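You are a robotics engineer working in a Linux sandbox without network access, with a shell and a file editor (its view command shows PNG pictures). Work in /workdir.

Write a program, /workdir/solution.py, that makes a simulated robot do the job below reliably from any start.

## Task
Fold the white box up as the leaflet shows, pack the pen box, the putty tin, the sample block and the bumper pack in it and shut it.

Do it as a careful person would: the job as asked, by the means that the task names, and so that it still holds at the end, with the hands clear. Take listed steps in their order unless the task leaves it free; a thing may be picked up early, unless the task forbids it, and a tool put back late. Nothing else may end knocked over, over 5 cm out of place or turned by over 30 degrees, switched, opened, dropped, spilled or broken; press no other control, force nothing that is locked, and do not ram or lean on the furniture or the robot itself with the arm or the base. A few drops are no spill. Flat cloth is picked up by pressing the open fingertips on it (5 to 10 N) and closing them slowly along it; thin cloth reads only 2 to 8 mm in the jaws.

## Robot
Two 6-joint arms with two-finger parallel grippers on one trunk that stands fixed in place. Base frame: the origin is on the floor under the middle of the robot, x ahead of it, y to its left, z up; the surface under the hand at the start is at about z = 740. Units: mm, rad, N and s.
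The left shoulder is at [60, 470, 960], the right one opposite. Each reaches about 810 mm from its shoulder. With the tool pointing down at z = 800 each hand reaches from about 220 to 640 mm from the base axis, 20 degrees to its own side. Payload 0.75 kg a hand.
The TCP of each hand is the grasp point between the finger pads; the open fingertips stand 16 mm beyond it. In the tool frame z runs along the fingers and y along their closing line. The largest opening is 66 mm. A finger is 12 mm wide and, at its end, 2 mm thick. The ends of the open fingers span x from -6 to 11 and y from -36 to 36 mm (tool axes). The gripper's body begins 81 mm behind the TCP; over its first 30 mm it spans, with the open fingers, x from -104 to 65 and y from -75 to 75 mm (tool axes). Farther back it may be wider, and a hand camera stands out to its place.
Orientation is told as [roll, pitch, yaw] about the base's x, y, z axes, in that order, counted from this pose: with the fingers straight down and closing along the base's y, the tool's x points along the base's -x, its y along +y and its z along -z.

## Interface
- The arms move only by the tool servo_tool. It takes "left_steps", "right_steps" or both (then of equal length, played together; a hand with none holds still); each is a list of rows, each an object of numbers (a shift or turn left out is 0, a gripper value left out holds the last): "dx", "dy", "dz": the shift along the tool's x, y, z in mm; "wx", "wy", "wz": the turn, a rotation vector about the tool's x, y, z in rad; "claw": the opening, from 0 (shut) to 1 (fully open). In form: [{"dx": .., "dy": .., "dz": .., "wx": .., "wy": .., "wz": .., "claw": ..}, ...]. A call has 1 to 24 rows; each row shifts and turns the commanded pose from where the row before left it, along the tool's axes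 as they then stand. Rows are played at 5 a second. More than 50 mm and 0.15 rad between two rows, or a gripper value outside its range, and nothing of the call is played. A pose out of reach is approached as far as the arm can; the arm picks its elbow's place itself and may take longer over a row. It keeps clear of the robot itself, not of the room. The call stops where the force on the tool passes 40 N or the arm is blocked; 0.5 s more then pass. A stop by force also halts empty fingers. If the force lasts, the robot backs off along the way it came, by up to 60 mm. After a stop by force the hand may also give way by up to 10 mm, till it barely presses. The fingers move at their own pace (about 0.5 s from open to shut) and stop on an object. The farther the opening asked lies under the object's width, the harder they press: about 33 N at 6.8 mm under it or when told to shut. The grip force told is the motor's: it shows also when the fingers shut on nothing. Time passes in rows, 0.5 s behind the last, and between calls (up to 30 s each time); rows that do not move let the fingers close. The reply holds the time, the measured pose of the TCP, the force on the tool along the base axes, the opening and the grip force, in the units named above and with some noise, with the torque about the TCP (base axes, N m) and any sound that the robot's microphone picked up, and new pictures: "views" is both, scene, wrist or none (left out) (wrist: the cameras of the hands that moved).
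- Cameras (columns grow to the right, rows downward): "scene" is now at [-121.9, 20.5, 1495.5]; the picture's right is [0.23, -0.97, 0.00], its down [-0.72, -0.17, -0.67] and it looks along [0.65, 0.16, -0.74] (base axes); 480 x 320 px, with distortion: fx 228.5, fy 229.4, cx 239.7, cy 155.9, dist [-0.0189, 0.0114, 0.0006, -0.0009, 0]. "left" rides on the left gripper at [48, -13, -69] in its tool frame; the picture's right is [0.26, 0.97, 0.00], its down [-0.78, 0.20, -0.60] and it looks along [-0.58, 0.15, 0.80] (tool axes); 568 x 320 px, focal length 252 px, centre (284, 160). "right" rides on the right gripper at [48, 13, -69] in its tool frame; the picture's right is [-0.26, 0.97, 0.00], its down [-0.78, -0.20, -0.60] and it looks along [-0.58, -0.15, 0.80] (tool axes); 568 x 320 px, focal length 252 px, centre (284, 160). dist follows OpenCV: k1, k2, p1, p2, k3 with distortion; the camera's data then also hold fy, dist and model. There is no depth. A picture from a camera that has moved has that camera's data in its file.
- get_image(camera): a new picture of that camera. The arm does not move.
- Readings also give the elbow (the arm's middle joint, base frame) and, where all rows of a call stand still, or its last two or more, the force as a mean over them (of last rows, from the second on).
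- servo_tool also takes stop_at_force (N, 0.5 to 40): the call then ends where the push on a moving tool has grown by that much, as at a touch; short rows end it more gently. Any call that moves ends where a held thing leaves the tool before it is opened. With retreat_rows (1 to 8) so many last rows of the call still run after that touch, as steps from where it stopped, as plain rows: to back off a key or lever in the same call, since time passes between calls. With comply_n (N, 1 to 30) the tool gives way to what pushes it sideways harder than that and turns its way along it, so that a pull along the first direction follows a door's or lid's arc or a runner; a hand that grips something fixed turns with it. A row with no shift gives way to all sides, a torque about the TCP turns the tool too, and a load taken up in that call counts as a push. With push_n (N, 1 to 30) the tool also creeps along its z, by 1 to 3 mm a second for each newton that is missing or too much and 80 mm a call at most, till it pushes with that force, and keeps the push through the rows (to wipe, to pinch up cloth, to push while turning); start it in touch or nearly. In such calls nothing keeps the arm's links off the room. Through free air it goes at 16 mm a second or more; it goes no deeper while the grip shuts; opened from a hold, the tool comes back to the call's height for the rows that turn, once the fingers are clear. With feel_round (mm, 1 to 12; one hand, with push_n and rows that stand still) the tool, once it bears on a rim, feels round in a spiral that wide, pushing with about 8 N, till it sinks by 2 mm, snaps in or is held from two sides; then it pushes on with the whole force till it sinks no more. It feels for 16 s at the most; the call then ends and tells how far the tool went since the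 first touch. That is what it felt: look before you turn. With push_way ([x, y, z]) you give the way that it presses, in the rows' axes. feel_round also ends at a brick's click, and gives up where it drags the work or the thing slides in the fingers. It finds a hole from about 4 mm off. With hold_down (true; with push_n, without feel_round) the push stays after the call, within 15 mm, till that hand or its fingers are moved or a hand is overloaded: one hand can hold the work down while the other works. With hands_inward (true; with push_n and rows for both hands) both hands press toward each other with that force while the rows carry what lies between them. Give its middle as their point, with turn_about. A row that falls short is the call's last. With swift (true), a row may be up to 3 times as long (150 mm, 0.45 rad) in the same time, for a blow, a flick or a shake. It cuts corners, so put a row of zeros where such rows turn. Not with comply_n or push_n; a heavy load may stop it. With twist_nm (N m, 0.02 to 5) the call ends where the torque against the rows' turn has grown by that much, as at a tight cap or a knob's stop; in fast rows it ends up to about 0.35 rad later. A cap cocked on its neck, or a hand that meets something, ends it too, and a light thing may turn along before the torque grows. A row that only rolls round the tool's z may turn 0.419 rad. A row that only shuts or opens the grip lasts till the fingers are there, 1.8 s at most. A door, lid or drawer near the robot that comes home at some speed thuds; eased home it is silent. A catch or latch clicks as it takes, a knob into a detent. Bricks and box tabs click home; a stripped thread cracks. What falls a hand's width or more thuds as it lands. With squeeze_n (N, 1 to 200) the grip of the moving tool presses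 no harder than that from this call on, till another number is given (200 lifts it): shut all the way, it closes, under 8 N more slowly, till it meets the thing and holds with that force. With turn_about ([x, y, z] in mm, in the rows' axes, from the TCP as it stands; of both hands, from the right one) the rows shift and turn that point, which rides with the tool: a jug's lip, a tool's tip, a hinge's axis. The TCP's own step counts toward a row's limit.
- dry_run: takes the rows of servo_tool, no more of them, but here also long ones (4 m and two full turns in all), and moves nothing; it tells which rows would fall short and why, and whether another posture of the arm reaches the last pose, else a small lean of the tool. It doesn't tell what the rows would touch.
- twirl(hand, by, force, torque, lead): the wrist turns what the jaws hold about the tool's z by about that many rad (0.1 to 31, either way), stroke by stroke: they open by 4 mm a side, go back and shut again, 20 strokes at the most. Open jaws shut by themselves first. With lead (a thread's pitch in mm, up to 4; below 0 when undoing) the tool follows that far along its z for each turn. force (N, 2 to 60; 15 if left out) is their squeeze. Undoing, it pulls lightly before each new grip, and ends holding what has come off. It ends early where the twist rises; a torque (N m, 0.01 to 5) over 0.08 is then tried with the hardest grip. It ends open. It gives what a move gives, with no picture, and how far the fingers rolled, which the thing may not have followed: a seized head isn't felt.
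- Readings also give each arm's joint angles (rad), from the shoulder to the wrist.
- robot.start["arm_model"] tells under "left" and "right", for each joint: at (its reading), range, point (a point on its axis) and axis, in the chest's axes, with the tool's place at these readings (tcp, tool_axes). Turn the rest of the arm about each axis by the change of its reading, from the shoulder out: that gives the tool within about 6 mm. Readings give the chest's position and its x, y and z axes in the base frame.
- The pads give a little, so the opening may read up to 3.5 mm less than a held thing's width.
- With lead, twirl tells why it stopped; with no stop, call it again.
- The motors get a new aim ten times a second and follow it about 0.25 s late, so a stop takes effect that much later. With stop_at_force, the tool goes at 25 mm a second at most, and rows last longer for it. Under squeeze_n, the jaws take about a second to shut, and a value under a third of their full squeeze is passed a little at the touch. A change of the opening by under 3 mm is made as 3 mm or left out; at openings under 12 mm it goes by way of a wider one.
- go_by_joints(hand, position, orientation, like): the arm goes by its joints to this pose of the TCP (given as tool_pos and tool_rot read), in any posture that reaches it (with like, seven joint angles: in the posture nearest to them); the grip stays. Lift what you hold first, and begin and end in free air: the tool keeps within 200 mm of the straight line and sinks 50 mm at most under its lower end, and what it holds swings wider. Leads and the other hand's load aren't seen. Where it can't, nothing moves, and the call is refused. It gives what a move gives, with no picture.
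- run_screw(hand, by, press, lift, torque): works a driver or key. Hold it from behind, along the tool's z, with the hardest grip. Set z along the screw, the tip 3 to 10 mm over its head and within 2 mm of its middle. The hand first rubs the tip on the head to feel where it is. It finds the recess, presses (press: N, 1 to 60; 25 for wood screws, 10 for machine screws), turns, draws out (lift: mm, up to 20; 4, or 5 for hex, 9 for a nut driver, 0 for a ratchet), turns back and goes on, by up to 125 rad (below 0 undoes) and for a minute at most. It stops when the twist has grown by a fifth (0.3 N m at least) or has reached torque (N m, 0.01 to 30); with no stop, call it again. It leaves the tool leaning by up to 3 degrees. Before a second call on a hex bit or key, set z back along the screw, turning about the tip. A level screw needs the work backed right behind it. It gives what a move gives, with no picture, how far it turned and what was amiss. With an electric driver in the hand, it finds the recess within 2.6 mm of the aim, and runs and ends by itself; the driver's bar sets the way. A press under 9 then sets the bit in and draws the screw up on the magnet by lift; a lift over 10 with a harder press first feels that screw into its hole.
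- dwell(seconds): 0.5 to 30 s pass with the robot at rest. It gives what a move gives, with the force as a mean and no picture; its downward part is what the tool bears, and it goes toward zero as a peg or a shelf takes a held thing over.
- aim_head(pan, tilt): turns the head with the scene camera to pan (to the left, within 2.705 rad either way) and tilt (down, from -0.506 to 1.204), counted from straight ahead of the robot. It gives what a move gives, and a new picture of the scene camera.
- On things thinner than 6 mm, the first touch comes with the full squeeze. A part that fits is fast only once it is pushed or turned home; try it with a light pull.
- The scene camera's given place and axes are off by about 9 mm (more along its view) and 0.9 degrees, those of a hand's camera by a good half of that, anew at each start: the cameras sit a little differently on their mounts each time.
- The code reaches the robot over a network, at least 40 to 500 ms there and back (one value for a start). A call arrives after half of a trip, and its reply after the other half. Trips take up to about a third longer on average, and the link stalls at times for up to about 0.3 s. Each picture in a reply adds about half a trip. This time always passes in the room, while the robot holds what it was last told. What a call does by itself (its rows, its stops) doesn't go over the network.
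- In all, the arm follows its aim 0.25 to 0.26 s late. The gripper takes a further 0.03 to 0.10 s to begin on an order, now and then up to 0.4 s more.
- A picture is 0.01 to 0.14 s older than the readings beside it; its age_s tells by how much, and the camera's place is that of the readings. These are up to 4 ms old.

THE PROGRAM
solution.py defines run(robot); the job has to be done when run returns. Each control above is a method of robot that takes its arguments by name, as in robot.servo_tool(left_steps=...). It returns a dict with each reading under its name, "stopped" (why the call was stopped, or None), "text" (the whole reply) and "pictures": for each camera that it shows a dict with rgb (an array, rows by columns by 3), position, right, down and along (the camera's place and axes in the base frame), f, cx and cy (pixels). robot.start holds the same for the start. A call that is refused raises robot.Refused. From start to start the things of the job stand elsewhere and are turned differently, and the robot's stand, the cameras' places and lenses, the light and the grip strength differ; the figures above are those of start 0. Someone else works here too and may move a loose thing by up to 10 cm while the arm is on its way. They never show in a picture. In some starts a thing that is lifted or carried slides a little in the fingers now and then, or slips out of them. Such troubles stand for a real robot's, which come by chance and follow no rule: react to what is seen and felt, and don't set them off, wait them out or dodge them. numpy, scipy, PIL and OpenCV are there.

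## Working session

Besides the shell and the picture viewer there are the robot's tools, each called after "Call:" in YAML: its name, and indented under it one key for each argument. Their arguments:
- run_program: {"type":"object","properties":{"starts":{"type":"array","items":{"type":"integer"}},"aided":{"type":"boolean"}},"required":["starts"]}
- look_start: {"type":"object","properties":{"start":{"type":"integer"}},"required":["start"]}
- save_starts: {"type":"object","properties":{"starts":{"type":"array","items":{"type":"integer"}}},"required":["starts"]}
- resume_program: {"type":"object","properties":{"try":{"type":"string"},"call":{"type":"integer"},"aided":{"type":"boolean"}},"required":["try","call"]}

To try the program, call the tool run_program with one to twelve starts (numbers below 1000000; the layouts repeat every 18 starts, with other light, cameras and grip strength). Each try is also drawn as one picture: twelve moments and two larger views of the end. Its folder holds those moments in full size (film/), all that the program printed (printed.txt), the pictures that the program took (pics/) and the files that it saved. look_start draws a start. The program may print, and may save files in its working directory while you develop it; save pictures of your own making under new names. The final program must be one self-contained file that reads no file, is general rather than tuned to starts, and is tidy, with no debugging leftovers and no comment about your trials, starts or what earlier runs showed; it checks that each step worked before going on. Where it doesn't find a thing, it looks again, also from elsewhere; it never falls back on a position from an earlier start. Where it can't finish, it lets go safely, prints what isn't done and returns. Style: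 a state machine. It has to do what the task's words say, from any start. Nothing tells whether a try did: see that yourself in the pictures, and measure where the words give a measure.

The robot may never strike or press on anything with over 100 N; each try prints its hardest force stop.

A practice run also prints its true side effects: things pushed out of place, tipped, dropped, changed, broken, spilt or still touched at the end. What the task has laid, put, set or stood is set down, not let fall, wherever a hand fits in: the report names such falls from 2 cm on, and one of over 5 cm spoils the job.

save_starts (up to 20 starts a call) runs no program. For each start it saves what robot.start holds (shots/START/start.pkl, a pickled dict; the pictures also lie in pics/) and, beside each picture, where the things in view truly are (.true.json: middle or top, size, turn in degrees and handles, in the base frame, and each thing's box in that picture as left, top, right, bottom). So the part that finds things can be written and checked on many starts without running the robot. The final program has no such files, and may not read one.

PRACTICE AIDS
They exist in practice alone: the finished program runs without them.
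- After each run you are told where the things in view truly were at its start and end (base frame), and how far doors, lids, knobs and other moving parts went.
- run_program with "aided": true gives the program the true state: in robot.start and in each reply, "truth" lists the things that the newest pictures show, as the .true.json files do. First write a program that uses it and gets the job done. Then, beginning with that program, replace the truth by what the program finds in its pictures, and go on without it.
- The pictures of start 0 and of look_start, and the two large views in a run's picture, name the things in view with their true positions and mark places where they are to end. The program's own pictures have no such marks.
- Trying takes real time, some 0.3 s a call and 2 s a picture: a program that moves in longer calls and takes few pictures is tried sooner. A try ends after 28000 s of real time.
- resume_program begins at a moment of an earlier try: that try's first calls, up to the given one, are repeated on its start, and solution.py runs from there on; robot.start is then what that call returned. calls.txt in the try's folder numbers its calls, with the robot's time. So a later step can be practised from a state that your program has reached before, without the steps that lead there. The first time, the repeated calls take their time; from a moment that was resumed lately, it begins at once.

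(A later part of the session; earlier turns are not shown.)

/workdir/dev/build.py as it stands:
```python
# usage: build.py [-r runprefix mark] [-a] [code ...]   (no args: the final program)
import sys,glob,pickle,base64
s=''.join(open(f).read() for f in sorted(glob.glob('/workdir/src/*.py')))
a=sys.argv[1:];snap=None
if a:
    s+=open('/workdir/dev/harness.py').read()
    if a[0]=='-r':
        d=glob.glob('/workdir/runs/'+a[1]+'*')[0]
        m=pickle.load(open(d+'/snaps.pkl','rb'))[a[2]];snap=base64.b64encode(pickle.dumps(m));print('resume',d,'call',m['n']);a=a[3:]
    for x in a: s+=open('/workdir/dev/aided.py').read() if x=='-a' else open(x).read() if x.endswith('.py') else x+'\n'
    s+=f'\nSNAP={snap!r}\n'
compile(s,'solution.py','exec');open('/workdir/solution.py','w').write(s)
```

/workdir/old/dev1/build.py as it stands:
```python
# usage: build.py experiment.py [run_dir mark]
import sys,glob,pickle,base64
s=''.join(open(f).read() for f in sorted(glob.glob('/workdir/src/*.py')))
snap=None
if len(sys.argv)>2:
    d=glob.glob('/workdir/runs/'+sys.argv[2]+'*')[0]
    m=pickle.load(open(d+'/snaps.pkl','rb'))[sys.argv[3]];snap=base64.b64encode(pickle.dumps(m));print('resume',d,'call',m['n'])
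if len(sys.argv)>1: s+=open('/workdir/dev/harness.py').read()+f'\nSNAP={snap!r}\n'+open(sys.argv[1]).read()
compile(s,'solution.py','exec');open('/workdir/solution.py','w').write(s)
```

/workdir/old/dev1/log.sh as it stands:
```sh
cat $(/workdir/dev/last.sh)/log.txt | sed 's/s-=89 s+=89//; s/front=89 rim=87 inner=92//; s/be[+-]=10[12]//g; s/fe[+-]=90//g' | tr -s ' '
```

```bash
cd /workdir; cat src/00* src/10* src/20* 2>/dev/null
```

```text
"""Fold the white box, pack the four things in it and shut it."""
import collections
import contextlib
import dataclasses
import functools
import itertools

import cv2
import numpy as np
from scipy.spatial.transform import Rotation

# ---------------------------------------------------------------- geometry

TABLE = 740.0
UP = np.array([0.0, 0.0, 1.0])
SLACK = np.zeros(3)
DOWNWARD = np.diag([-1.0, 1.0, -1.0])
rad, deg, norm = np.radians, np.degrees, np.linalg.norm


class Trouble(Exception):
    """A step could not be done."""


class Stopped(Trouble):
    """The robot ended a move early."""


class Slipped(Stopped):
    """What was in the jaws has left them."""


def require(condition, complaint):
    if not condition:
        raise Trouble(complaint)


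def vec(*values):
    return np.array(values, float)


def unit(v):
    v = np.asarray(v, float)
    return v / (norm(v, axis=-1, keepdims=True) + 1e-12)


def wrap(angle):
    return (angle + np.pi) % (2 * np.pi) - np.pi


def rot_y(angle):
    c, s = np.cos(angle), np.sin(angle)
    return np.array([[c, 0, s], [0, 1, 0], [-s, 0, c]])


def rot_z(angle):
    c, s = np.cos(angle), np.sin(angle)
    return np.array([[c, -s, 0], [s, c, 0], [0, 0, 1]])


def turn(w):
    """The rotation matrix of a rotation vector."""
    angle = np.sqrt(w[0] ** 2 + w[1] ** 2 + w[2] ** 2) + 1e-12
    k = np.array([[0, -w[2], w[1]], [w[2], 0, -w[0]], [-w[1], w[0], 0]]) / angle
    return np.eye(3) + np.sin(angle) * k + (1 - np.cos(angle)) * k @ k


def rotvec(matrix):
    return Rotation.from_matrix(matrix).as_rotvec()


def frame(z, y):
    """Axes with this z, and a y as near to the given one as it can be."""
    z = unit(z)
    y = unit(y - z * np.dot(y, z))
    return np.column_stack([np.cross(y, z), y, z])


class Pose:
    """A rigid motion: calling it moves points, @ chains two."""

    def __init__(self, p=(0, 0, 0), R=np.eye(3)):
        self.p, self.R = np.asarray(p, float), R

    def __call__(self, points):
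        return np.asarray(points, float) @ self.R.T + self.p

    def __matmul__(self, other):
        return Pose(self.R @ other.p + self.p, self.R @ other.R)

    def back(self, points):
        return (np.asarray(points, float) - self.p) @ self.R

    def inverse(self):
        return Pose(-self.p @ self.R, self.R.T)

    def shifted(self, by):
        return Pose(self.p + by, self.R)

    def toward(self, other, part):
        return Pose(self.p + part * (other.p - self.p), self.R @ turn(part * rotvec(self.R.T @ other.R)))


def about(pivot, w):
    """The turn by the rotation vector w about a point."""
    R = turn(w)
    return Pose(pivot - R @ pivot, R)


# ---------------------------------------------------------------- the arms' build

SIDE = {"left": 1.0, "right": -1.0}
SHOULDER = {hand: vec(60, 470 * side, 960) for hand, side in SIDE.items()}
UPPER_ARM, FOREARM, HAND = vec(59.5, 0, 300), 300.05, 199.75
JOINT_LOW = vec(-3.0, -1.78, 0.33, -3.0, -1.79, -2.97)
JOINT_HIGH = vec(3.0, 1.20, 3.05, 3.0, 2.15, 2.97)
JAW = 66.0


def links(hand, q):
    """The elbow, the wrist and the tool's pose at these joint angles."""
    s = -SIDE[hand]
    R = rot_z(s * q[0]) @ rot_y(q[1])
    elbow = SHOULDER[hand] + R @ UPPER_ARM
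    R = R @ rot_y(q[2])
    wrist = elbow + R[:, 2] * FOREARM
    R = R @ rot_z(s * q[3]) @ rot_y(q[4]) @ rot_z(s * q[5])
    return elbow, wrist, Pose(wrist + R[:, 2] * HAND, R)


def forward(hand, q):
    return links(hand, q)[2]


def postures(hand, pose):
    """The joint angles, wrist bent down and wrist bent up, that give a pose; none if it is too far."""
    s = -SIDE[hand]
    wrist = pose.p - pose.R[:, 2] * HAND - SHOULDER[hand]
    upper, kink = norm(UPPER_ARM), np.arctan2(UPPER_ARM[0], UPPER_ARM[2])
    cosine = (wrist @ wrist - upper ** 2 - FOREARM ** 2) / (2 * upper * FOREARM)
    if abs(cosine) > 1:
        return []
    bend, waist = np.arccos(cosine), np.arctan2(wrist[1], wrist[0])
    lean = (np.arctan2(np.hypot(wrist[0], wrist[1]), wrist[2]) - kink
            - np.arctan2(FOREARM * np.sin(bend), upper + FOREARM * cosine))
    M = (rot_z(waist) @ rot_y(lean + bend + kink)).T @ pose.R
    return [vec(s * waist, lean, bend + kink, s * np.arctan2(k * M[1, 2], k * M[0, 2]),
                k * np.arccos(np.clip(M[2, 2], -1, 1)), s * np.arctan2(k * M[2, 1], -k * M[2, 0])) for k in (1, -1)]


def posture(hand, pose):
    return (postures(hand, pose) or [None])[0]


def nearest_posture(hand, pose, near):
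    found = postures(hand, pose)
    return min(found, key=lambda q: abs(wrap(q - near)).sum()) if found else None


def in_range(q):
    return q is not None and bool((q > JOINT_LOW).all() and (q < JOINT_HIGH).all())


def gravity_load(q):
    """The torque of the arm's weight on each joint, in N m."""
    slope = q[1] + q[2]
    elbow = 3.44 * np.sin(slope) + 0.68 * (np.sin(slope) * np.cos(q[4]) + np.cos(slope) * np.sin(q[4]) * np.cos(q[3]))
    return vec(0, 6.1 * np.sin(q[1] + 0.166) + elbow, elbow, -0.68 * np.sin(slope) * np.sin(q[4]) * np.sin(q[3]),
               0.68 * (np.cos(slope) * np.sin(q[4]) + np.sin(slope) * np.cos(q[4]) * np.cos(q[3])), 0)


def levers(hand, q):
    """For each joint, how far the fingertips go as it turns, in metres a radian."""
    tips = np.array([forward(hand, q + step)(fingertip()) for step in np.eye(7, 6) * 1e-4])
    return (tips[:6] - tips[6]) * 10


def fingertip(opening=0.0, side=0.0):
    """The middle of a finger's end in the tool's frame."""
    return vec(3.8, side * opening / 2, 15.9)


def low_corner(R, opening=0.0, side=0.0, normal=UP):
    """The corner of a finger's end that first meets a face with this normal when the tool has these axes."""
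    x, y, _ = normal @ R
    across = np.clip(side - 2 * np.clip(10 * y, -1, 1), side - 1, side + 1) if side else -np.clip(20 * y, -2, 2)
    return fingertip(opening, side) + vec(-5 * np.clip(10 * x, -1, 1), 1.3 * across, 0)


@dataclasses.dataclass
class Key:
    """A moment of a stroke: the tool's pose, the jaws' opening, the fingertips' push and the box as it is then.

    What is None stays as it was."""
    pose: Pose
    opening: float = None
    push: np.ndarray = None
    box: object = None

    def but(self, **changes):
        return dataclasses.replace(self, **changes)

    def shifted(self, by):
        return self.but(pose=self.pose.shifted(by))

    def drawn(self, by):
        """Drawn back along the fingers."""
        return self.shifted(-by * self.pose.R[:, 2])


def tip_at(point, R, tip=fingertip(), opening=None, **more):
    """The key that puts a point of the hand at a place. Mirrored axes give the mirrored stroke."""
    return Key(Pose(point - R @ tip, R * (1, np.sign(np.linalg.det(R)), 1)), opening, **more)


def leaning(hand, point, out, sideways=0.0, roll=0.0, swing=0.0):
    """Tool axes at a point, from angles in degrees: fingers down, leaning away from the shoulder and sideways."""
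    away, s = point - SHOULDER[hand], SIDE[hand]
    return (rot_z(np.arctan2(away[1], away[0]) - s * rad(swing)) @ turn(rad(vec(s * sideways, -out, 0)))
            @ DOWNWARD @ rot_z(s * rad(roll)))


# ---------------------------------------------------------------- moving the arms

JOINT_PLAY = vec(4.6, 4.7, 7.8, 2.7, 1.8, 5.2) / 1000
PLAY_BY_LOAD = vec(0, 1.16, 0, 0, 0, 0) / 1000
JOINT_DROOP = vec(0, 2.9, 2.86, 13, 10, 0) / 1000
JOINT_STIFFNESS = vec(72, 275, 215, 72, 100, 22)


def rows_for(change):
    """How many rows a change of push needs: the arms are soft, so the command has far to go."""
    return int(norm(change * (1, 1, 0.4)) / 4) + 1


class Arm:
    """One arm: where it is wanted, what it was told, and how its readings differ from the truth."""

    def __init__(self, rig, name):
        self.rig, self.name = rig, name
        self.errors = np.zeros(14)    # six joint offsets, two sags, the camera's shift and turn on its mount
        self.jaws = self.opening()    # the opening that was asked
        self.load = None
        self.forget(self.read_pose())

    def forget(self, told):
        """Begin anew from where the arm stands."""
        self.told = told
        self.q = self.drive = self.joints()
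        self.lead = np.zeros(6)       # which way each joint last went
        self.push = SLACK             # the force that the fingertips are to press with
        self.holding = None           # the spot of the box that they hold down

    def read_pose(self):
        reply = self.rig.reply
        R = Rotation.from_euler("xyz", reply[self.name + "_tool_rot"]).as_matrix() @ DOWNWARD
        return Pose(reply[self.name + "_tool_pos"], R)

    def read_joints(self):
        return np.delete(self.rig.reply[self.name + "_joint angles"], 2)

    def opening(self):
        return self.rig.reply[self.name + "_opening"]

    def force(self):
        return np.array(self.rig.reply[self.name + "_ft_force"])

    def offsets(self, q, errors=None):
        errors = self.errors if errors is None else errors
        return errors[:6] + vec(0, errors[6] / 10, errors[7] / 4, 0, 0, 0) * gravity_load(q)

    def joints(self):
        q = self.read_joints()
        return q + self.offsets(q)

    def pose(self):
        """Where the tool is."""
        return forward(self.name, self.joints())

    def aim(self):
        """Where the tool is wanted."""
        return forward(self.name, self.q)

    def key(self, **changes):
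        return Key(self.aim(), **changes)

    def lag(self):
        """How far the fingertips are short of where they are wanted."""
        return self.aim()(fingertip()) - self.pose()(fingertip())

    def stiffness(self):
        """The force at the fingertips for each millimetre that they are held back."""
        lever = levers(self.name, self.q)
        return np.linalg.inv(1000 * lever.T @ (lever / JOINT_STIFFNESS[:, None]))

    def rows_to(self, q):
        """The row or two that take the arm to these true joint angles, with friction and droop made up for."""
        load = gravity_load(q)
        drive = q + levers(self.name, q) @ self.push / JOINT_STIFFNESS if self.push.any() else q
        free = vec(1, 0, 0, 1, 1, 1) if self.push[2] < -15 else 1    # bearing down hard, a change would overload
        self.lead = np.clip(self.lead + free * (drive - self.drive) / 0.001, -1, 1)
        self.q, self.drive = q, drive
        goal = forward(self.name, drive - self.offsets(q) - JOINT_DROOP * load
                       + (JOINT_PLAY + PLAY_BY_LOAD * abs(load)) * self.lead)
        count = int(max(norm(goal.p - self.told.p) / 48, norm(rotvec(self.told.R.T @ goal.R)) / 0.145)) + 1
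        rows = []
        for left in range(count, 0, -1):
            step = self.told.inverse() @ self.told.toward(goal, 1 / left)
            shift, w = step.p.round(1), rotvec(step.R).round(3)
            self.told = self.told @ Pose(shift, turn(w))
            rows.append(dict(zip(("dx", "dy", "dz", "wx", "wy", "wz"), map(float, [*shift, *w]))))
        return rows

    def line_to(self, pose, step, q):
        """Joint angles along a straight line from a posture to a pose."""
        here, path = forward(self.name, q), []
        count = int(max(norm(pose.p - here.p), 250 * norm(rotvec(here.R.T @ pose.R))) / step) + 1
        for i in range(1, count + 1):
            before, q = q, nearest_posture(self.name, here.toward(pose, i / count), q)
            if not in_range(q) or abs(q - before).max() > 0.7:
                raise Trouble(f"the {self.name} hand can't reach")
            path.append(q)
        return path

    def swing(self, goal, start=None):
        """Joint angles on the direct way to a posture."""
        start = self.q if start is None else start
        marks = [forward(self.name, q) for q in np.linspace(start, goal, 9)]
        longest = max(max(norm(a.p - b.p) / 32, norm(rotvec(a.R.T @ b.R)) / 0.11) for a, b in zip(marks, marks[1:]))
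        return list(np.linspace(start, goal, int(max(8 * longest, abs(goal - start).max() / 0.2)) + 2)[1:])


class Rig:
    """The robot with its two arms and its newest readings."""

    def __init__(self, robot):
        self.robot, self.reply, self.clicks = robot, robot.start, 0
        self.arms = {name: Arm(self, name) for name in SIDE}

    def call(self, control, **arguments):
        reply = getattr(self.robot, control)(**arguments)
        if "time" in reply:
            self.reply = reply
        self.clicks += sum(line.count("click") for line in reply["text"].splitlines() if "heard" in line)
        return reply

    def anchor(self, arm, pose):
        """Go to an absolute pose in free air, so that the commanded pose is known exactly."""
        self.call("go_by_joints", hand=arm.name, position=pose.p.tolist(),
                  orientation=Rotation.from_matrix(pose.R @ DOWNWARD).as_euler("xyz").tolist(),
                  like=list(self.reply[arm.name + "_joint angles"]))
        arm.forget(pose)

    def play(self, arm, track, **how):
        """Play rows, each with its joint angles, its push and its opening."""
        track = collections.deque(track)
        while track:
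            rows = []
            while track and len(rows) < 22:
                q, arm.push, opening = track.popleft()
                rows += arm.rows_to(q)
                if opening is not None and opening != arm.jaws:
                    arm.jaws, rows[-1]["claw"] = opening, float(np.clip(opening / JAW, 0, 1))
            stopped = self.call("servo_tool", **{arm.name + "_steps": rows}, **how)["stopped"]
            if stopped:
                arm.forget(arm.read_pose())
                arm.jaws = arm.opening()
                raise (Slipped if "left the tool" in stopped else Stopped)(stopped)

    def follow(self, arm, *keys, step=8.0, **how):
        """Move through keys in one go; the push and the opening change evenly from each to the next."""
        track = [(arm.q, arm.push, arm.jaws)]
        for key in keys:
            q, push, opening = track[-1]
            more_push = SLACK if key.push is None else key.push - push
            more_opening = 0.0 if key.opening is None else key.opening - opening
            leg = arm.line_to(key.pose, step, q)
            leg += [leg[-1]] * (rows_for(more_push) - len(leg))
            stages = max(1, abs(more_opening) // 4)    # the jaws can't make smaller steps
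            for i, q in enumerate(leg, 1):
                part = i / len(leg)
                track.append((q, push + part * more_push, opening + more_opening * np.ceil(part * stages) / stages))
        self.play(arm, track[1:], **how)

    def work(self, arm, *keys, most):
        """Go from key to key against a load, pushing the harder the more the last step fell short."""
        for key in keys:
            push = arm.push + 0.6 * arm.stiffness() @ arm.lag()
            self.follow(arm, key.but(push=push * min(1, most / (norm(push) + 1e-9))), step=12)

    def press(self, arm, force):
        """Bear down with a force, as the arm feels it."""
        for _ in range(3):
            change = np.clip(arm.force()[2] - force, -6, 10) * UP
            if norm(change) < 2.5:
                return
            self.follow(arm, arm.key(push=arm.push + change))

    def grip(self, arm, opening, squeeze=200):
        """Move only the jaws."""
        self.play(arm, [(arm.q, arm.push, opening)] * 4, squeeze_n=squeeze)

    def wait(self, seconds):
        self.call("dwell", seconds=seconds)
```

```bash
cd /workdir; python3 dev/build.py "DEV.tries=4"; cat dev/sum.sh dev/log.sh
```

```text
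# usage: sum.sh n  : outcome of the last n runs
for d in $(ls -d /workdir/runs/* | tail -${1:-1}); do echo "## $(basename $d)"; grep '^!!!!' -A${2:-0} $d/log.txt | grep -v '^--' | cut -c1-330; grep '^====' $d/log.txt | tail -1; done
# usage: log.sh [run|-] [from-state [to-state]]
d=$(ls -d /workdir/runs/${1#-}* | tail -1); echo $d
if [ -n "$2" ]; then sed -n "/^==== $2/,/^==== ${3:-zzz}/p" $d/log.txt; else cat $d/log.txt; fi | tr -s ' ' | sed -E "${K:-s/ (sam|bum|pen|put)=\([^)]*\)//g}" | cut -c1-${W:-170}
```

Call:
run_program:
  starts: [25,34,37,42,45,43,44,46,47,49,50,51]
  aided: true

```text
start 25: the program ran to its end; ended at 1282 s after 628 calls; force stops 0; side effects: none; picture: runs/107_start25/film.png
truly, at the start (base frame, mm): white box middle [451.0, 83.0, 741.0], turned 4.0 degrees; pen box middle [373.0, 570.0, 750.0], turned -3.0 degrees; white box inside top [451.0, 85.0, 743.0], turned 4.0 degrees; putty tin middle [581.0, 472.0, 750.0], turned 105.0 degrees; sample block middle [383.0, -263.0, 749.0], turned 127.0 degrees; bumper pack middle [561.0, -231.0, 750.0], turned -160.0 degrees; white box left front ear middle [344.0, -47.0, 741.0], turned to -0.0 degrees (shut 90.0, open 0.0); white box left back ear middle [327.0, 195.0, 741.0], turned to 0.0 degrees (shut 90.0, open 0.0); white box left lid wing middle [329.0, 316.0, 741.0], turned to 0.0 degrees (shut 90.0, open 0.0); white box left side middle [335.0, 75.0, 741.0], turned to 0.0 degrees (shut 90.0, open 0.0); white box back wall middle [443.0, 204.0, 741.0], turned to -0.0 degrees (shut 90.0, open 0.0); white box lid middle [435.0, 320.0, 741.0], turned to 0.0 degrees (shut 90.0, open 0.0); white box front wall middle [459.0, -38.0, 741.0], turned to -0.0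 degrees (shut 90.0, open 0.0); white box wall top middle [461.0, -66.0, 741.0], turned to -0.0 degrees (shut 90.0, open 0.0); white box inner wall middle [463.0, -93.0, 741.0], turned to 0.0 degrees (shut 90.0, open 0.0); white box lid flap middle [428.0, 431.0, 741.0], turned to 0.0 degrees (shut 90.0, open 0.0)
truly, at the end (base frame, mm): white box wall top middle [412.0, -110.0, 790.0], turned to 90.8 degrees (shut 90.0, open 0.0)
truly, parts that move: white box left front ear turns from 90 (shut) to 0 (open) degrees: -0 at the start, -0.3 to 122.1 on the way, 89.7 at the end; white box left back ear turns from 90 (shut) to 0 (open) degrees: 0 at the start, 0 to 172 on the way, 91.2 at the end; white box left lid wing turns from 90 (shut) to 0 (open) degrees: 0 at the start, 0 to 162.4 on the way, 95.2 at the end; white box left side turns from 90 (shut) to 0 (open) degrees: 0 at the start, -0.1 to 121.4 on the way, 91.5 at the end; white box back wall turns from 90 (shut) to 0 (open) degrees: -0 at the start, -0.4 to 90.9 on the way, 87.5 at the end; white box lid turns from 90 (shut) to 0 (open) degrees: 0 at the start, -0.1 to 92.4 on the way, 92.4 at the end; white box front wall turns from 90 (shut) to 0 (open) degrees: -0 at the start, -0 to 90.5 on the way, 89.4 at the end; white box wall top turns from 90 (shut) to 0 (open) degrees: -0 at the start, -0 to 110.6 on the way, 90.8 at the end

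start 34: the program ran to its end; ended at 1429 s after 760 calls; force stops 0; side effects: none; picture: runs/107_start34/film.png
truly, at the start (base frame, mm): white box middle [389.0, 0.0, 741.0], turned 31.0 degrees; pen box middle [522.0, 295.0, 750.0], turned -153.0 degrees; white box inside top [388.0, 2.0, 743.0], turned 31.0 degrees; putty tin middle [367.0, 456.0, 750.0], turned -143.0 degrees; sample block middle [384.0, -389.0, 749.0], turned 162.0 degrees; bumper pack middle [279.0, -236.0, 750.0], turned 111.0 degrees; white box right lid wing middle [357.0, 261.0, 741.0], turned to 0.0 degrees (shut 90.0, open 0.0); white box right back ear middle [427.0, 163.0, 741.0], turned to 0.0 degrees (shut 90.0, open 0.0); white box lid middle [267.0, 204.0, 741.0], turned to 0.0 degrees (shut 90.0, open 0.0); white box left front ear middle [352.0, -164.0, 741.0], turned to -0.0 degrees (shut 90.0, open 0.0); white box left side middle [289.0, -59.0, 741.0], turned to 0.0 degrees (shut 90.0, open 0.0); white box back wall middle [327.0, 104.0, 741.0], turned to -0.0 degrees (shut 90.0, open 0.0); white box front wall middle [451.0, -104.0, 741.0], turned to -0.0 degrees (shut 90.0, open 0.0); white box wall top middle [465.0, -128.0, 741.0], turned to -0.0 degrees (shut 90.0, open 0.0); white box inner wall middle [479.0, -151.0, 741.0], turned to 0.0 degrees (shut 90.0, open 0.0); white box lid flap middle [210.0, 300.0, 741.0], turned to 0.0 degrees (shut 90.0, open 0.0)
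truly, at the end (base frame, mm): white box wall top middle [403.0, -100.0, 791.0], turned to 90.3 degrees (shut 90.0, open 0.0)
truly, parts that move: white box right lid wing turns from 90 (shut) to 0 (open) degrees: 0 at the start, 0 to 165.4 on the way, 96.6 at the end; white box right back ear turns from 90 (shut) to 0 (open) degrees: 0 at the start, 0 to 172 on the way, 90 at the end; white box lid turns from 90 (shut) to 0 (open) degrees: 0 at the start, -0.5 to 92.9 on the way, 92.9 at the end; white box left front ear turns from 90 (shut) to 0 (open) degrees: -0 at the start, -0.3 to 122 on the way, 89.6 at the end; white box left side turns from 90 (shut) to 0 (open) degrees: 0 at the start, 0 to 120.5 on the way, 89.3 at the end; white box back wall turns from 90 (shut) to 0 (open) degrees: -0 at the start, -0.3 to 91 on the way, 88 at the end; white box front wall turns from 90 (shut) to 0 (open) degrees: -0 at the start, -0 to 90.5 on the way, 89.4 at the end; white box wall top turns from 90 (shut) to 0 (open) degrees: -0 at the start, -0 to 105.2 on the way, 90.3 at the end

start 37: the program ran to its end; ended at 1131 s after 610 calls; force stops 0; side effects: none; picture: runs/107_start37/film.png
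truly, at the start (base frame, mm): white box middle [420.0, 46.0, 741.0], turned -162.0 degrees; pen box middle [524.0, 368.0, 750.0], turned 130.0 degrees; white box inside top [421.0, 45.0, 743.0], turned -162.0 degrees; putty tin middle [338.0, 470.0, 750.0], turned -164.0 degrees; sample block middle [397.0, -369.0, 749.0], turned 94.0 degrees; bumper pack middle [302.0, -355.0, 750.0], turned 57.0 degrees; white box right back ear middle [346.0, -104.0, 741.0], turned to 0.0 degrees (shut 90.0, open 0.0); white box right side middle [309.0, 11.0, 741.0], turned to 0.0 degrees (shut 90.0, open 0.0); white box back wall middle [457.0, -69.0, 741.0], turned to -0.0 degrees (shut 90.0, open 0.0); white box right lid wing middle [391.0, -215.0, 741.0], turned to 0.0 degrees (shut 90.0, open 0.0); white box inner wall middle [367.0, 215.0, 741.0], turned to 0.0 degrees (shut 90.0, open 0.0); white box wall top middle [375.0, 188.0, 741.0], turned to -0.0 degrees (shut 90.0, open 0.0); white box front wall middle [384.0, 162.0, 741.0], turned to -0.0 degrees (shut 90.0, open 0.0); white box lid middle [492.0, -180.0, 741.0], turned to 0.0 degrees (shut 90.0, open 0.0); white box right front ear middle [273.0, 128.0, 741.0], turned to -0.0 degrees (shut 90.0, open 0.0); white box left front ear middle [494.0, 198.0, 741.0], turned to -0.0 degrees (shut 90.0, open 0.0)
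truly, at the end (base frame, mm): white box middle [415.0, 9.0, 741.0], turned -179.0 degrees
truly, parts that move: white box right back ear turns from 90 (shut) to 0 (open) degrees: 0 at the start, -0.3 to 172 on the way, 89.5 at the end; white box right side turns from 90 (shut) to 0 (open) degrees: 0 at the start, 0 to 121.1 on the way, 89.3 at the end; white box back wall turns from 90 (shut) to 0 (open) degrees: -0 at the start, -0.4 to 91.2 on the way, 87.5 at the end; white box right lid wing turns from 90 (shut) to 0 (open) degrees: 0 at the start, 0 to 159.4 on the way, 89.8 at the end; white box inner wall turns from 90 (shut) to 0 (open) degrees: 0 at the start, 0 to 109.1 on the way, 88.5 at the end; white box wall top turns from 90 (shut) to 0 (open) degrees: -0 at the start, -0.1 to 108.1 on the way, 90.7 at the end; white box front wall turns from 90 (shut) to 0 (open) degrees: -0 at the start, -0 to 89.9 on the way, 89.4 at the end; white box lid turns from 90 (shut) to 0 (open) degrees: 0 at the start, 0 to 93 on the way, 93 at the end

start 42: the program ran to its end; ended at 1416 s after 754 calls; force stops 0; side effects: none; picture: runs/107_start42/film.png
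truly, at the start (base frame, mm): white box middle [422.0, -147.0, 741.0], turned -15.0 degrees; pen box middle [421.0, 336.0, 750.0], turned -68.0 degrees; white box inside top [422.0, -146.0, 743.0], turned -15.0 degrees; putty tin middle [565.0, 374.0, 750.0], turned -80.0 degrees; sample block middle [498.0, -498.0, 749.0], turned -15.0 degrees; bumper pack middle [593.0, -427.0, 750.0], turned 138.0 degrees; white box front wall middle [391.0, -265.0, 741.0], turned to -0.0 degrees (shut 90.0, open 0.0); white box wall top middle [384.0, -292.0, 741.0], turned to -0.0 degrees (shut 90.0, open 0.0); white box left lid wing middle [380.0, 112.0, 741.0], turned to 0.0 degrees (shut 90.0, open 0.0); white box inner wall middle [377.0, -318.0, 741.0], turned to 0.0 degrees (shut 90.0, open 0.0); white box left back ear middle [340.0, -1.0, 741.0], turned to 0.0 degrees (shut 90.0, open 0.0); white box left front ear middle [279.0, -236.0, 741.0], turned to -0.0 degrees (shut 90.0, open 0.0); white box left side middle [309.0, -118.0, 741.0], turned to 0.0 degrees (shut 90.0, open 0.0); white box right front ear middle [503.0, -295.0, 741.0], turned to -0.0 degrees (shut 90.0, open 0.0); white box right side middle [534.0, -176.0, 741.0], turned to 0.0 degrees (shut 90.0, open 0.0); white box lid middle [482.0, 82.0, 741.0], turned to 0.0 degrees (shut 90.0, open 0.0)
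truly, at the end (base frame, mm): white box wall top middle [403.0, -105.0, 791.0], turned to 90.4 degrees (shut 90.0, open 0.0)
truly, parts that move: white box front wall turns from 90 (shut) to 0 (open) degrees: -0 at the start, -0 to 91.5 on the way, 89.4 at the end; white box wall top turns from 90 (shut) to 0 (open) degrees: -0 at the start, -0.1 to 105.5 on the way, 90.4 at the end; white box left lid wing turns from 90 (shut) to 0 (open) degrees: 0 at the start, 0 to 158.9 on the way, 93 at the end; white box inner wall turns from 90 (shut) to 0 (open) degrees: 0 at the start, -0.1 to 109 on the way, 88.8 at the end; white box left back ear turns from 90 (shut) to 0 (open) degrees: 0 at the start, -0.4 to 157.2 on the way, 89.5 at the end; white box left front ear turns from 90 (shut) to 0 (open) degrees: -0 at the start, -0.4 to 134.6 on the way, 89.6 at the end; white box left side turns from 90 (shut) to 0 (open) degrees: 0 at the start, 0 to 100.4 on the way, 89.3 at the end; white box right front ear turns from 90 (shut) to 0 (open) degrees: -0 at the start, -0 to 147.5 on the way, 89.6 at the end

start 45: the program ran to its end; ended at 1217 s after 614 calls; force stops 0; side effects: none; picture: runs/107_start45/film.png
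truly, at the start (base frame, mm): white box middle [303.0, 1.0, 741.0], turned 6.0 degrees; pen box middle [560.0, 328.0, 750.0], turned 63.0 degrees; white box inside top [303.0, 3.0, 743.0], turned 6.0 degrees; putty tin middle [245.0, 461.0, 750.0], turned -171.0 degrees; sample block middle [448.0, -364.0, 749.0], turned -102.0 degrees; bumper pack middle [300.0, -299.0, 750.0], turned -162.0 degrees; white box right back ear middle [407.0, 132.0, 741.0], turned to 0.0 degrees (shut 90.0, open 0.0); white box right lid wing middle [386.0, 251.0, 741.0], turned to 0.0 degrees (shut 90.0, open 0.0); white box back wall middle [292.0, 122.0, 741.0], turned to -0.0 degrees (shut 90.0, open 0.0); white box lid middle [280.0, 237.0, 741.0], turned to 0.0 degrees (shut 90.0, open 0.0); white box wall top middle [318.0, -147.0, 741.0], turned to -0.0 degrees (shut 90.0, open 0.0); white box inner wall middle [320.0, -175.0, 741.0], turned to 0.0 degrees (shut 90.0, open 0.0); white box front wall middle [315.0, -120.0, 741.0], turned to -0.0 degrees (shut 90.0, open 0.0); white box right side middle [419.0, 12.0, 741.0], turned to 0.0 degrees (shut 90.0, open 0.0); white box lid flap middle [270.0, 348.0, 741.0], turned to 0.0 degrees (shut 90.0, open 0.0); white box right front ear middle [431.0, -110.0, 741.0], turned to -0.0 degrees (shut 90.0, open 0.0)
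truly, at the end (base frame, mm): white box wall top middle [396.0, -113.0, 790.0], turned to 90.7 degrees (shut 90.0, open 0.0)
truly, parts that move: white box right back ear turns from 90 (shut) to 0 (open) degrees: 0 at the start, 0 to 172 on the way, 89.6 at the end; white box right lid wing turns from 90 (shut) to 0 (open) degrees: 0 at the start, 0 to 165.7 on the way, 97.5 at the end; white box back wall turns from 90 (shut) to 0 (open) degrees: -0 at the start, -0.7 to 90.8 on the way, 87.8 at the end; white box lid turns from 90 (shut) to 0 (open) degrees: 0 at the start, 0 to 93.3 on the way, 93.3 at the end; white box wall top turns from 90 (shut) to 0 (open) degrees: -0 at the start, -0.1 to 104.4 on the way, 90.7 at the end; white box inner wall turns from 90 (shut) to 0 (open) degrees: 0 at the start, 0 to 108.3 on the way, 88.5 at the end; white box front wall turns from 90 (shut) to 0 (open) degrees: -0 at the start, -0 to 89.9 on the way, 89.4 at the end; white box right side turns from 90 (shut) to 0 (open) degrees: 0 at the start, 0 to 113.6 on the way, 89.4 at the end

start 43: the program ran to its end; ended at 663 s after 336 calls; force stops 0; side effects: kit pen on the floor; kit box is still touched; kit box inner is still touched; picture: runs/107_start43/film.png
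truly, at the start (base frame, mm): white box middle [451.0, 83.0, 741.0], turned 4.0 degrees; pen box middle [373.0, 570.0, 750.0], turned -3.0 degrees; white box inside top [451.0, 85.0, 743.0], turned 4.0 degrees; putty tin middle [581.0, 472.0, 750.0], turned 105.0 degrees; sample block middle [383.0, -263.0, 749.0], turned 127.0 degrees; bumper pack middle [561.0, -231.0, 750.0], turned -160.0 degrees; white box lid middle [435.0, 320.0, 741.0], turned to 0.0 degrees (shut 90.0, open 0.0); white box lid flap middle [428.0, 431.0, 741.0], turned to 0.0 degrees (shut 90.0, open 0.0); white box right lid wing middle [541.0, 330.0, 741.0], turned to 0.0 degrees (shut 90.0, open 0.0); white box left front ear middle [344.0, -47.0, 741.0], turned to -0.0 degrees (shut 90.0, open 0.0); white box left lid wing middle [329.0, 316.0, 741.0], turned to 0.0 degrees (shut 90.0, open 0.0); white box back wall middle [443.0, 204.0, 741.0], turned to -0.0 degrees (shut 90.0, open 0.0); white box left side middle [335.0, 75.0, 741.0], turned to 0.0 degrees (shut 90.0, open 0.0); white box right back ear middle [559.0, 211.0, 741.0], turned to 0.0 degrees (shut 90.0, open 0.0); white box front wall middle [459.0, -38.0, 741.0], turned to -0.0 degrees (shut 90.0, open 0.0); white box wall top middle [461.0, -66.0, 741.0], turned to -0.0 degrees (shut 90.0, open 0.0)
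truly, at the end (base frame, mm): white box middle [198.0, 593.0, 872.0], turned 10.0 degrees; putty tin middle [581.0, 472.0, 750.0], turned 105.0 degrees; sample block middle [385.0, -346.0, 749.0], turned -180.0 degrees; bumper pack middle [562.0, -325.0, 750.0], turned -180.0 degrees; white box inner wall middle [227.0, 506.0, 995.0], turned to 13.6 degrees (shut 90.0, open 0.0); white box wall top middle [227.0, 493.0, 971.0], turned to 46.3 degrees (shut 90.0, open 0.0); white box front wall middle [223.0, 503.0, 946.0], turned to 27.3 degrees (shut 90.0, open 0.0); white box left front ear middle [141.0, 518.0, 965.0], turned to 77.9 degrees (shut 90.0, open 0.0); white box right side middle [297.0, 623.0, 880.0], turned to 67.0 degrees (shut 90.0, open 0.0); white box left side middle [96.0, 586.0, 901.0], turned to 59.0 degrees (shut 90.0, open 0.0); white box right back ear middle [271.0, 721.0, 814.0], turned to 0.5 degrees (shut 90.0, open 0.0); white box back wall middle [173.0, 691.0, 805.0], turned to -2.5 degrees (shut 90.0, open 0.0); white box left back ear middle [71.0, 684.0, 835.0], turned to -0.2 degrees (shut 90.0, open 0.0); white box lid middle [148.0, 780.0, 736.0], turned to -1.7 degrees (shut 90.0, open 0.0); white box right lid wing middle [252.0, 802.0, 722.0], turned to 1.2 degrees (shut 90.0, open 0.0)
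truly, parts that move: white box lid turns from 90 (shut) to 0 (open) degrees: 0 at the start, -1.8 to 1.3 on the way, -1.7 at the end; white box lid flap turns from 90 (shut) to 0 (open) degrees: 0 at the start, 0 to 0 on the way, 0 at the end; white box right lid wing turns from 90 (shut) to 0 (open) degrees: 0 at the start, 0 to 1.4 on the way, 1.2 at the end; white box left front ear turns from 90 (shut) to 0 (open) degrees: -0 at the start, -0.3 to 134.4 on the way, 77.9 at the end; white box left lid wing turns from 90 (shut) to 0 (open) degrees: 0 at the start, 0 to 0 on the way, 0 at the end; white box back wall turns from 90 (shut) to 0 (open) degrees: -0 at the start, -3.2 to 11.4 on the way, -2.5 at the end; white box left side turns from 90 (shut) to 0 (open) degrees: 0 at the start, 0 to 101.7 on the way, 59 at the end; white box right back ear turns from 90 (shut) to 0 (open) degrees: 0 at the start, 0 to 0.5 on the way, 0.5 at the end

start 44: the program ran to its end; ended at 1336 s after 654 calls; force stops 0; side effects: none; picture: runs/107_start44/film.png
truly, at the start (base frame, mm): white box middle [387.0, -92.0, 741.0], turned 2.0 degrees; pen box middle [407.0, 398.0, 750.0], turned -27.0 degrees; white box inside top [387.0, -90.0, 743.0], turned 2.0 degrees; putty tin middle [562.0, 312.0, 750.0], turned 101.0 degrees; sample block middle [476.0, -541.0, 749.0], turned 115.0 degrees; bumper pack middle [444.0, -418.0, 750.0], turned 6.0 degrees; white box back wall middle [382.0, 29.0, 741.0], turned to -0.0 degrees (shut 90.0, open 0.0); white box left back ear middle [266.0, 25.0, 741.0], turned to 0.0 degrees (shut 90.0, open 0.0); white box lid middle [378.0, 145.0, 741.0], turned to 0.0 degrees (shut 90.0, open 0.0);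 white box left lid wing middle [272.0, 145.0, 741.0], turned to 0.0 degrees (shut 90.0, open 0.0); white box wall top middle [392.0, -241.0, 741.0], turned to -0.0 degrees (shut 90.0, open 0.0); white box front wall middle [391.0, -213.0, 741.0], turned to -0.0 degrees (shut 90.0, open 0.0); white box inner wall middle [393.0, -268.0, 741.0], turned to 0.0 degrees (shut 90.0, open 0.0); white box left front ear middle [275.0, -218.0, 741.0], turned to -0.0 degrees (shut 90.0, open 0.0); white box right back ear middle [498.0, 33.0, 741.0], turned to 0.0 degrees (shut 90.0, open 0.0); white box left side middle [271.0, -96.0, 741.0], turned to 0.0 degrees (shut 90.0, open 0.0)
truly, at the end (base frame, mm): white box wall top middle [397.0, -102.0, 790.0], turned to 90.7 degrees (shut 90.0, open 0.0)
truly, parts that move: white box back wall turns from 90 (shut) to 0 (open) degrees: -0 at the start, -0.2 to 90.9 on the way, 88.1 at the end; white box left back ear turns from 90 (shut) to 0 (open) degrees: 0 at the start, -0.4 to 163.1 on the way, 89.5 at the end; white box lid turns from 90 (shut) to 0 (open) degrees: 0 at the start, 0 to 93.6 on the way, 93.6 at the end; white box left lid wing turns from 90 (shut) to 0 (open) degrees: 0 at the start, 0 to 158.1 on the way, 92.8 at the end; white box wall top turns from 90 (shut) to 0 (open) degrees: -0 at the start, -0.1 to 106.1 on the way, 90.7 at the end; white box front wall turns from 90 (shut) to 0 (open) degrees: -0 at the start, -0 to 90.5 on the way, 89.4 at the end; white box inner wall turns from 90 (shut) to 0 (open) degrees: 0 at the start, 0 to 108.2 on the way, 88.5 at the end; white box left front ear turns from 90 (shut) to 0 (open) degrees: -0 at the start, -0.5 to 120.1 on the way, 89.6 at the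 end

start 46: the program ran to its end; ended at 1296 s after 649 calls; force stops 0; side effects: none; picture: runs/107_start46/film.png
truly, at the start (base frame, mm): white box middle [485.0, -51.0, 741.0], turned 17.0 degrees; pen box middle [684.0, 188.0, 750.0], turned 162.0 degrees; white box inside top [484.0, -50.0, 743.0], turned 17.0 degrees; putty tin middle [561.0, 341.0, 750.0], turned -129.0 degrees; sample block middle [414.0, -346.0, 749.0], turned -85.0 degrees; bumper pack middle [577.0, -469.0, 750.0], turned -149.0 degrees; white box left lid wing middle [313.0, 148.0, 741.0], turned to 0.0 degrees (shut 90.0, open 0.0); white box left front ear middle [409.0, -202.0, 741.0], turned to -0.0 degrees (shut 90.0, open 0.0); white box left back ear middle [339.0, 31.0, 741.0], turned to 0.0 degrees (shut 90.0, open 0.0); white box lid middle [416.0, 176.0, 741.0], turned to 0.0 degrees (shut 90.0, open 0.0); white box left side middle [373.0, -85.0, 741.0], turned to 0.0 degrees (shut 90.0, open 0.0); white box back wall middle [449.0, 65.0, 741.0], turned to -0.0 degrees (shut 90.0, open 0.0); white box front wall middle [520.0, -167.0, 741.0], turned to -0.0 degrees (shut 90.0, open 0.0); white box lid flap middle [384.0, 283.0, 741.0], turned to 0.0 degrees (shut 90.0, open 0.0); white box wall top middle [528.0, -194.0, 741.0], turned to -0.0 degrees (shut 90.0, open 0.0); white box inner wall middle [536.0, -220.0, 741.0], turned to 0.0 degrees (shut 90.0, open 0.0)
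truly, at the end (base frame, mm): white box wall top middle [410.0, -109.0, 790.0], turned to 91.0 degrees (shut 90.0, open 0.0)
truly, parts that move: white box left lid wing turns from 90 (shut) to 0 (open) degrees: 0 at the start, -0.1 to 157.7 on the way, 92.4 at the end; white box left front ear turns from 90 (shut) to 0 (open) degrees: -0 at the start, -0.5 to 128.2 on the way, 89.6 at the end; white box left back ear turns from 90 (shut) to 0 (open) degrees: 0 at the start, -0.4 to 172 on the way, 89.4 at the end; white box lid turns from 90 (shut) to 0 (open) degrees: 0 at the start, 0 to 92.8 on the way, 92.8 at the end; white box left side turns from 90 (shut) to 0 (open) degrees: 0 at the start, 0 to 121.3 on the way, 89.3 at the end; white box back wall turns from 90 (shut) to 0 (open) degrees: -0 at the start, -0.3 to 90.9 on the way, 87.5 at the end; white box front wall turns from 90 (shut) to 0 (open) degrees: -0 at the start, -0 to 90.5 on the way, 89.4 at the end; white box lid flap turns from 90 (shut) to 0 (open) degrees: 0 at the start, 0 to 118.7 on the way, 86.8 at the end

start 47: the program ran to its end; ended at 1168 s after 620 calls; force stops 0; side effects: none; picture: runs/107_start47/film.png
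truly, at the start (base frame, mm): white box middle [441.0, -53.0, 741.0], turned 27.0 degrees; pen box middle [580.0, 274.0, 750.0], turned -33.0 degrees; white box inside top [440.0, -52.0, 743.0], turned 27.0 degrees; putty tin middle [577.0, 374.0, 750.0], turned 126.0 degrees; sample block middle [507.0, -399.0, 749.0], turned -165.0 degrees; bumper pack middle [349.0, -353.0, 750.0], turned 42.0 degrees; white box left front ear middle [393.0, -215.0, 741.0], turned to -0.0 degrees (shut 90.0, open 0.0); white box left side middle [338.0, -106.0, 741.0], turned to 0.0 degrees (shut 90.0, open 0.0); white box wall top middle [509.0, -186.0, 741.0], turned to -0.0 degrees (shut 90.0, open 0.0); white box front wall middle [496.0, -161.0, 741.0], turned to -0.0 degrees (shut 90.0, open 0.0); white box lid middle [333.0, 158.0, 741.0], turned to -0.0 degrees (shut 90.0, open 0.0); white box inner wall middle [521.0, -211.0, 741.0], turned to 0.0 degrees (shut 90.0, open 0.0); white box left lid wing middle [237.0, 112.0, 741.0], turned to 0.0 degrees (shut 90.0, open 0.0); white box back wall middle [386.0, 54.0, 741.0], turned to -0.0 degrees (shut 90.0, open 0.0); white box right lid wing middle [426.0, 209.0, 741.0], turned to 0.0 degrees (shut 90.0, open 0.0); white box lid flap middle [282.0, 257.0, 741.0], turned to 0.0 degrees (shut 90.0, open 0.0)
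truly, at the end (base frame, mm): white box wall top middle [414.0, -112.0, 791.0], turned to 90.5 degrees (shut 90.0, open 0.0)
truly, parts that move: white box left front ear turns from 90 (shut) to 0 (open) degrees: -0 at the start, -0.5 to 122.8 on the way, 89.6 at the end; white box left side turns from 90 (shut) to 0 (open) degrees: 0 at the start, 0 to 121.3 on the way, 89.4 at the end; white box wall top turns from 90 (shut) to 0 (open) degrees: -0 at the start, -0.1 to 112.2 on the way, 90.5 at the end; white box front wall turns from 90 (shut) to 0 (open) degrees: -0 at the start, -0 to 90.5 on the way, 89.4 at the end; white box lid turns from 90 (shut) to 0 (open) degrees: -0 at the start, -0 to 92.5 on the way, 92.5 at the end; white box inner wall turns from 90 (shut) to 0 (open) degrees: 0 at the start, 0 to 110.1 on the way, 88.7 at the end; white box left lid wing turns from 90 (shut) to 0 (open) degrees: 0 at the start, -0.7 to 160.1 on the way, 93.7 at the end; white box back wall turns from 90 (shut) to 0 (open) degrees: -0 at the start, -1.4 to 90.9 on the way, 87.5 at the end

start 49: the program ran to its end; ended at 1233 s after 625 calls; force stops 0; side effects: none; picture: runs/107_start49/film.png
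truly, at the start (base frame, mm): white box middle [512.0, -27.0, 741.0], turned 0.0 degrees; pen box middle [464.0, 468.0, 750.0], turned 90.0 degrees; white box inside top [512.0, -25.0, 743.0], turned 0.0 degrees; putty tin middle [306.0, 292.0, 750.0], turned -92.0 degrees; sample block middle [514.0, -333.0, 749.0], turned 109.0 degrees; bumper pack middle [314.0, -377.0, 750.0], turned 151.0 degrees; white box left front ear middle [395.0, -149.0, 741.0], turned to -0.0 degrees (shut 90.0, open 0.0); white box wall top middle [511.0, -176.0, 741.0], turned to -0.0 degrees (shut 90.0, open 0.0); white box front wall middle [511.0, -148.0, 741.0], turned to -0.0 degrees (shut 90.0, open 0.0); white box inner wall middle [511.0, -204.0, 741.0], turned to 0.0 degrees (shut 90.0, open 0.0); white box left side middle [396.0, -27.0, 741.0], turned to 0.0 degrees (shut 90.0, open 0.0); white box left back ear middle [396.0, 94.0, 741.0], turned to 0.0 degrees (shut 90.0, open 0.0); white box left lid wing middle [406.0, 214.0, 741.0], turned to 0.0 degrees (shut 90.0, open 0.0); white box right front ear middle [627.0, -150.0, 741.0], turned to -0.0 degrees (shut 90.0, open 0.0); white box back wall middle [512.0, 94.0, 741.0], turned to -0.0 degrees (shut 90.0, open 0.0); white box lid middle [512.0, 210.0, 741.0], turned to 0.0 degrees (shut 90.0, open 0.0)
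truly, at the end (base frame, mm): white box wall top middle [412.0, -108.0, 790.0], turned to 91.6 degrees (shut 90.0, open 0.0)
truly, parts that move: white box left front ear turns from 90 (shut) to 0 (open) degrees: -0 at the start, -0.5 to 122.1 on the way, 89.6 at the end; white box wall top turns from 90 (shut) to 0 (open) degrees: -0 at the start, -0.1 to 106.6 on the way, 91.6 at the end; white box front wall turns from 90 (shut) to 0 (open) degrees: -0 at the start, -0 to 90.5 on the way, 89.4 at the end; white box inner wall turns from 90 (shut) to 0 (open) degrees: 0 at the start, 0 to 107 on the way, 87.6 at the end; white box left side turns from 90 (shut) to 0 (open) degrees: 0 at the start, 0 to 121.3 on the way, 89.6 at the end; white box left back ear turns from 90 (shut) to 0 (open) degrees: 0 at the start, -0.3 to 172 on the way, 89.9 at the end; white box left lid wing turns from 90 (shut) to 0 (open) degrees: 0 at the start, 0 to 161.1 on the way, 94.4 at the end; white box right front ear turns from 90 (shut) to 0 (open) degrees: -0 at the start, -0 to 116.5 on the way, 89.6 at the end

start 50: the program ran to its end; ended at 1232 s after 660 calls; force stops 0; side effects: none; picture: runs/107_start50/film.png
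truly, at the start (base frame, mm): white box middle [494.0, -23.0, 741.0], turned 13.0 degrees; pen box middle [544.0, 324.0, 750.0], turned 145.0 degrees; white box inside top [493.0, -22.0, 743.0], turned 13.0 degrees; putty tin middle [687.0, 378.0, 750.0], turned -138.0 degrees; sample block middle [516.0, -341.0, 749.0], turned -173.0 degrees; bumper pack middle [354.0, -279.0, 750.0], turned -123.0 degrees; white box left front ear middle [408.0, -169.0, 741.0], turned to -0.0 degrees (shut 90.0, open 0.0); white box left side middle [381.0, -49.0, 741.0], turned to 0.0 degrees (shut 90.0, open 0.0); white box front wall middle [521.0, -141.0, 741.0], turned to -0.0 degrees (shut 90.0, open 0.0); white box wall top middle [527.0, -169.0, 741.0], turned to -0.0 degrees (shut 90.0, open 0.0); white box inner wall middle [534.0, -195.0, 741.0], turned to 0.0 degrees (shut 90.0, open 0.0); white box left back ear middle [354.0, 68.0, 741.0], turned to 0.0 degrees (shut 90.0, open 0.0); white box right front ear middle [634.0, -117.0, 741.0], turned to -0.0 degrees (shut 90.0, open 0.0); white box back wall middle [467.0, 95.0, 741.0], turned to -0.0 degrees (shut 90.0, open 0.0); white box right side middle [607.0, 3.0, 741.0], turned to 0.0 degrees (shut 90.0, open 0.0); white box right back ear middle [580.0, 120.0, 741.0], turned to 0.0 degrees (shut 90.0, open 0.0)
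truly, at the end (base frame, mm): white box wall top middle [408.0, -116.0, 791.0], turned to 90.5 degrees (shut 90.0, open 0.0)
truly, parts that move: white box left front ear turns from 90 (shut) to 0 (open) degrees: -0 at the start, -0.2 to 120.9 on the way, 89.6 at the end; white box left side turns from 90 (shut) to 0 (open) degrees: 0 at the start, 0 to 122.5 on the way, 89.4 at the end; white box front wall turns from 90 (shut) to 0 (open) degrees: -0 at the start, -0 to 90.6 on the way, 89.4 at the end; white box wall top turns from 90 (shut) to 0 (open) degrees: -0 at the start, -0 to 101.4 on the way, 90.5 at the end; white box inner wall turns from 90 (shut) to 0 (open) degrees: 0 at the start, 0 to 108.6 on the way, 88.6 at the end; white box left back ear turns from 90 (shut) to 0 (open) degrees: 0 at the start, -0.1 to 172 on the way, 90 at the end; white box right front ear turns from 90 (shut) to 0 (open) degrees: -0 at the start, -0 to 120.7 on the way, 89.6 at the end; white box back wall turns from 90 (shut) to 0 (open) degrees: -0 at the start, -1.5 to 90.9 on the way, 87.8 at the end

start 51: the program ran to its end; ended at 1207 s after 639 calls; force stops 0; side effects: none; picture: runs/107_start51/film.png
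truly, at the start (base frame, mm): white box middle [482.0, -27.0, 741.0], turned 23.0 degrees; pen box middle [289.0, 351.0, 750.0], turned -174.0 degrees; white box inside top [481.0, -25.0, 743.0], turned 23.0 degrees; putty tin middle [436.0, 466.0, 750.0], turned -109.0 degrees; sample block middle [635.0, -281.0, 749.0], turned 114.0 degrees; bumper pack middle [411.0, -378.0, 750.0], turned 14.0 degrees; white box left side middle [375.0, -72.0, 741.0], turned to 0.0 degrees (shut 90.0, open 0.0); white box lid middle [390.0, 192.0, 741.0], turned to 0.0 degrees (shut 90.0, open 0.0); white box left front ear middle [423.0, -185.0, 741.0], turned to -0.0 degrees (shut 90.0, open 0.0); white box left lid wing middle [291.0, 154.0, 741.0], turned to 0.0 degrees (shut 90.0, open 0.0); white box lid flap middle [347.0, 295.0, 741.0], turned to 0.0 degrees (shut 90.0, open 0.0); white box right lid wing middle [487.0, 236.0, 741.0], turned to 0.0 degrees (shut 90.0, open 0.0); white box back wall middle [435.0, 85.0, 741.0], turned to -0.0 degrees (shut 90.0, open 0.0); white box left back ear middle [328.0, 40.0, 741.0], turned to 0.0 degrees (shut 90.0, open 0.0); white box front wall middle [529.0, -139.0, 741.0], turned to -0.0 degrees (shut 90.0, open 0.0); white box right back ear middle [542.0, 130.0, 741.0], turned to 0.0 degrees (shut 90.0, open 0.0)
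truly, at the end (base frame, mm): white box wall top middle [416.0, -104.0, 790.0], turned to 91.0 degrees (shut 90.0, open 0.0)
truly, parts that move: white box left side turns from 90 (shut) to 0 (open) degrees: 0 at the start, 0 to 121 on the way, 90.7 at the end; white box lid turns from 90 (shut) to 0 (open) degrees: 0 at the start, 0 to 93.3 on the way, 93.3 at the end; white box left front ear turns from 90 (shut) to 0 (open) degrees: -0 at the start, -0.3 to 125.8 on the way, 89.6 at the end; white box left lid wing turns from 90 (shut) to 0 (open) degrees: 0 at the start, 0 to 157.4 on the way, 91.6 at the end; white box lid flap turns from 90 (shut) to 0 (open) degrees: 0 at the start, 0 to 119.6 on the way, 86.4 at the end; white box right lid wing turns from 90 (shut) to 0 (open) degrees: 0 at the start, 0 to 163.9 on the way, 95.9 at the end; white box back wall turns from 90 (shut) to 0 (open) degrees: -0 at the start, -0.8 to 91 on the way, 87.6 at the end; white box left back ear turns from 90 (shut) to 0 (open) degrees: 0 at the start, -0.2 to 172 on the way, 90.6 at the end
```

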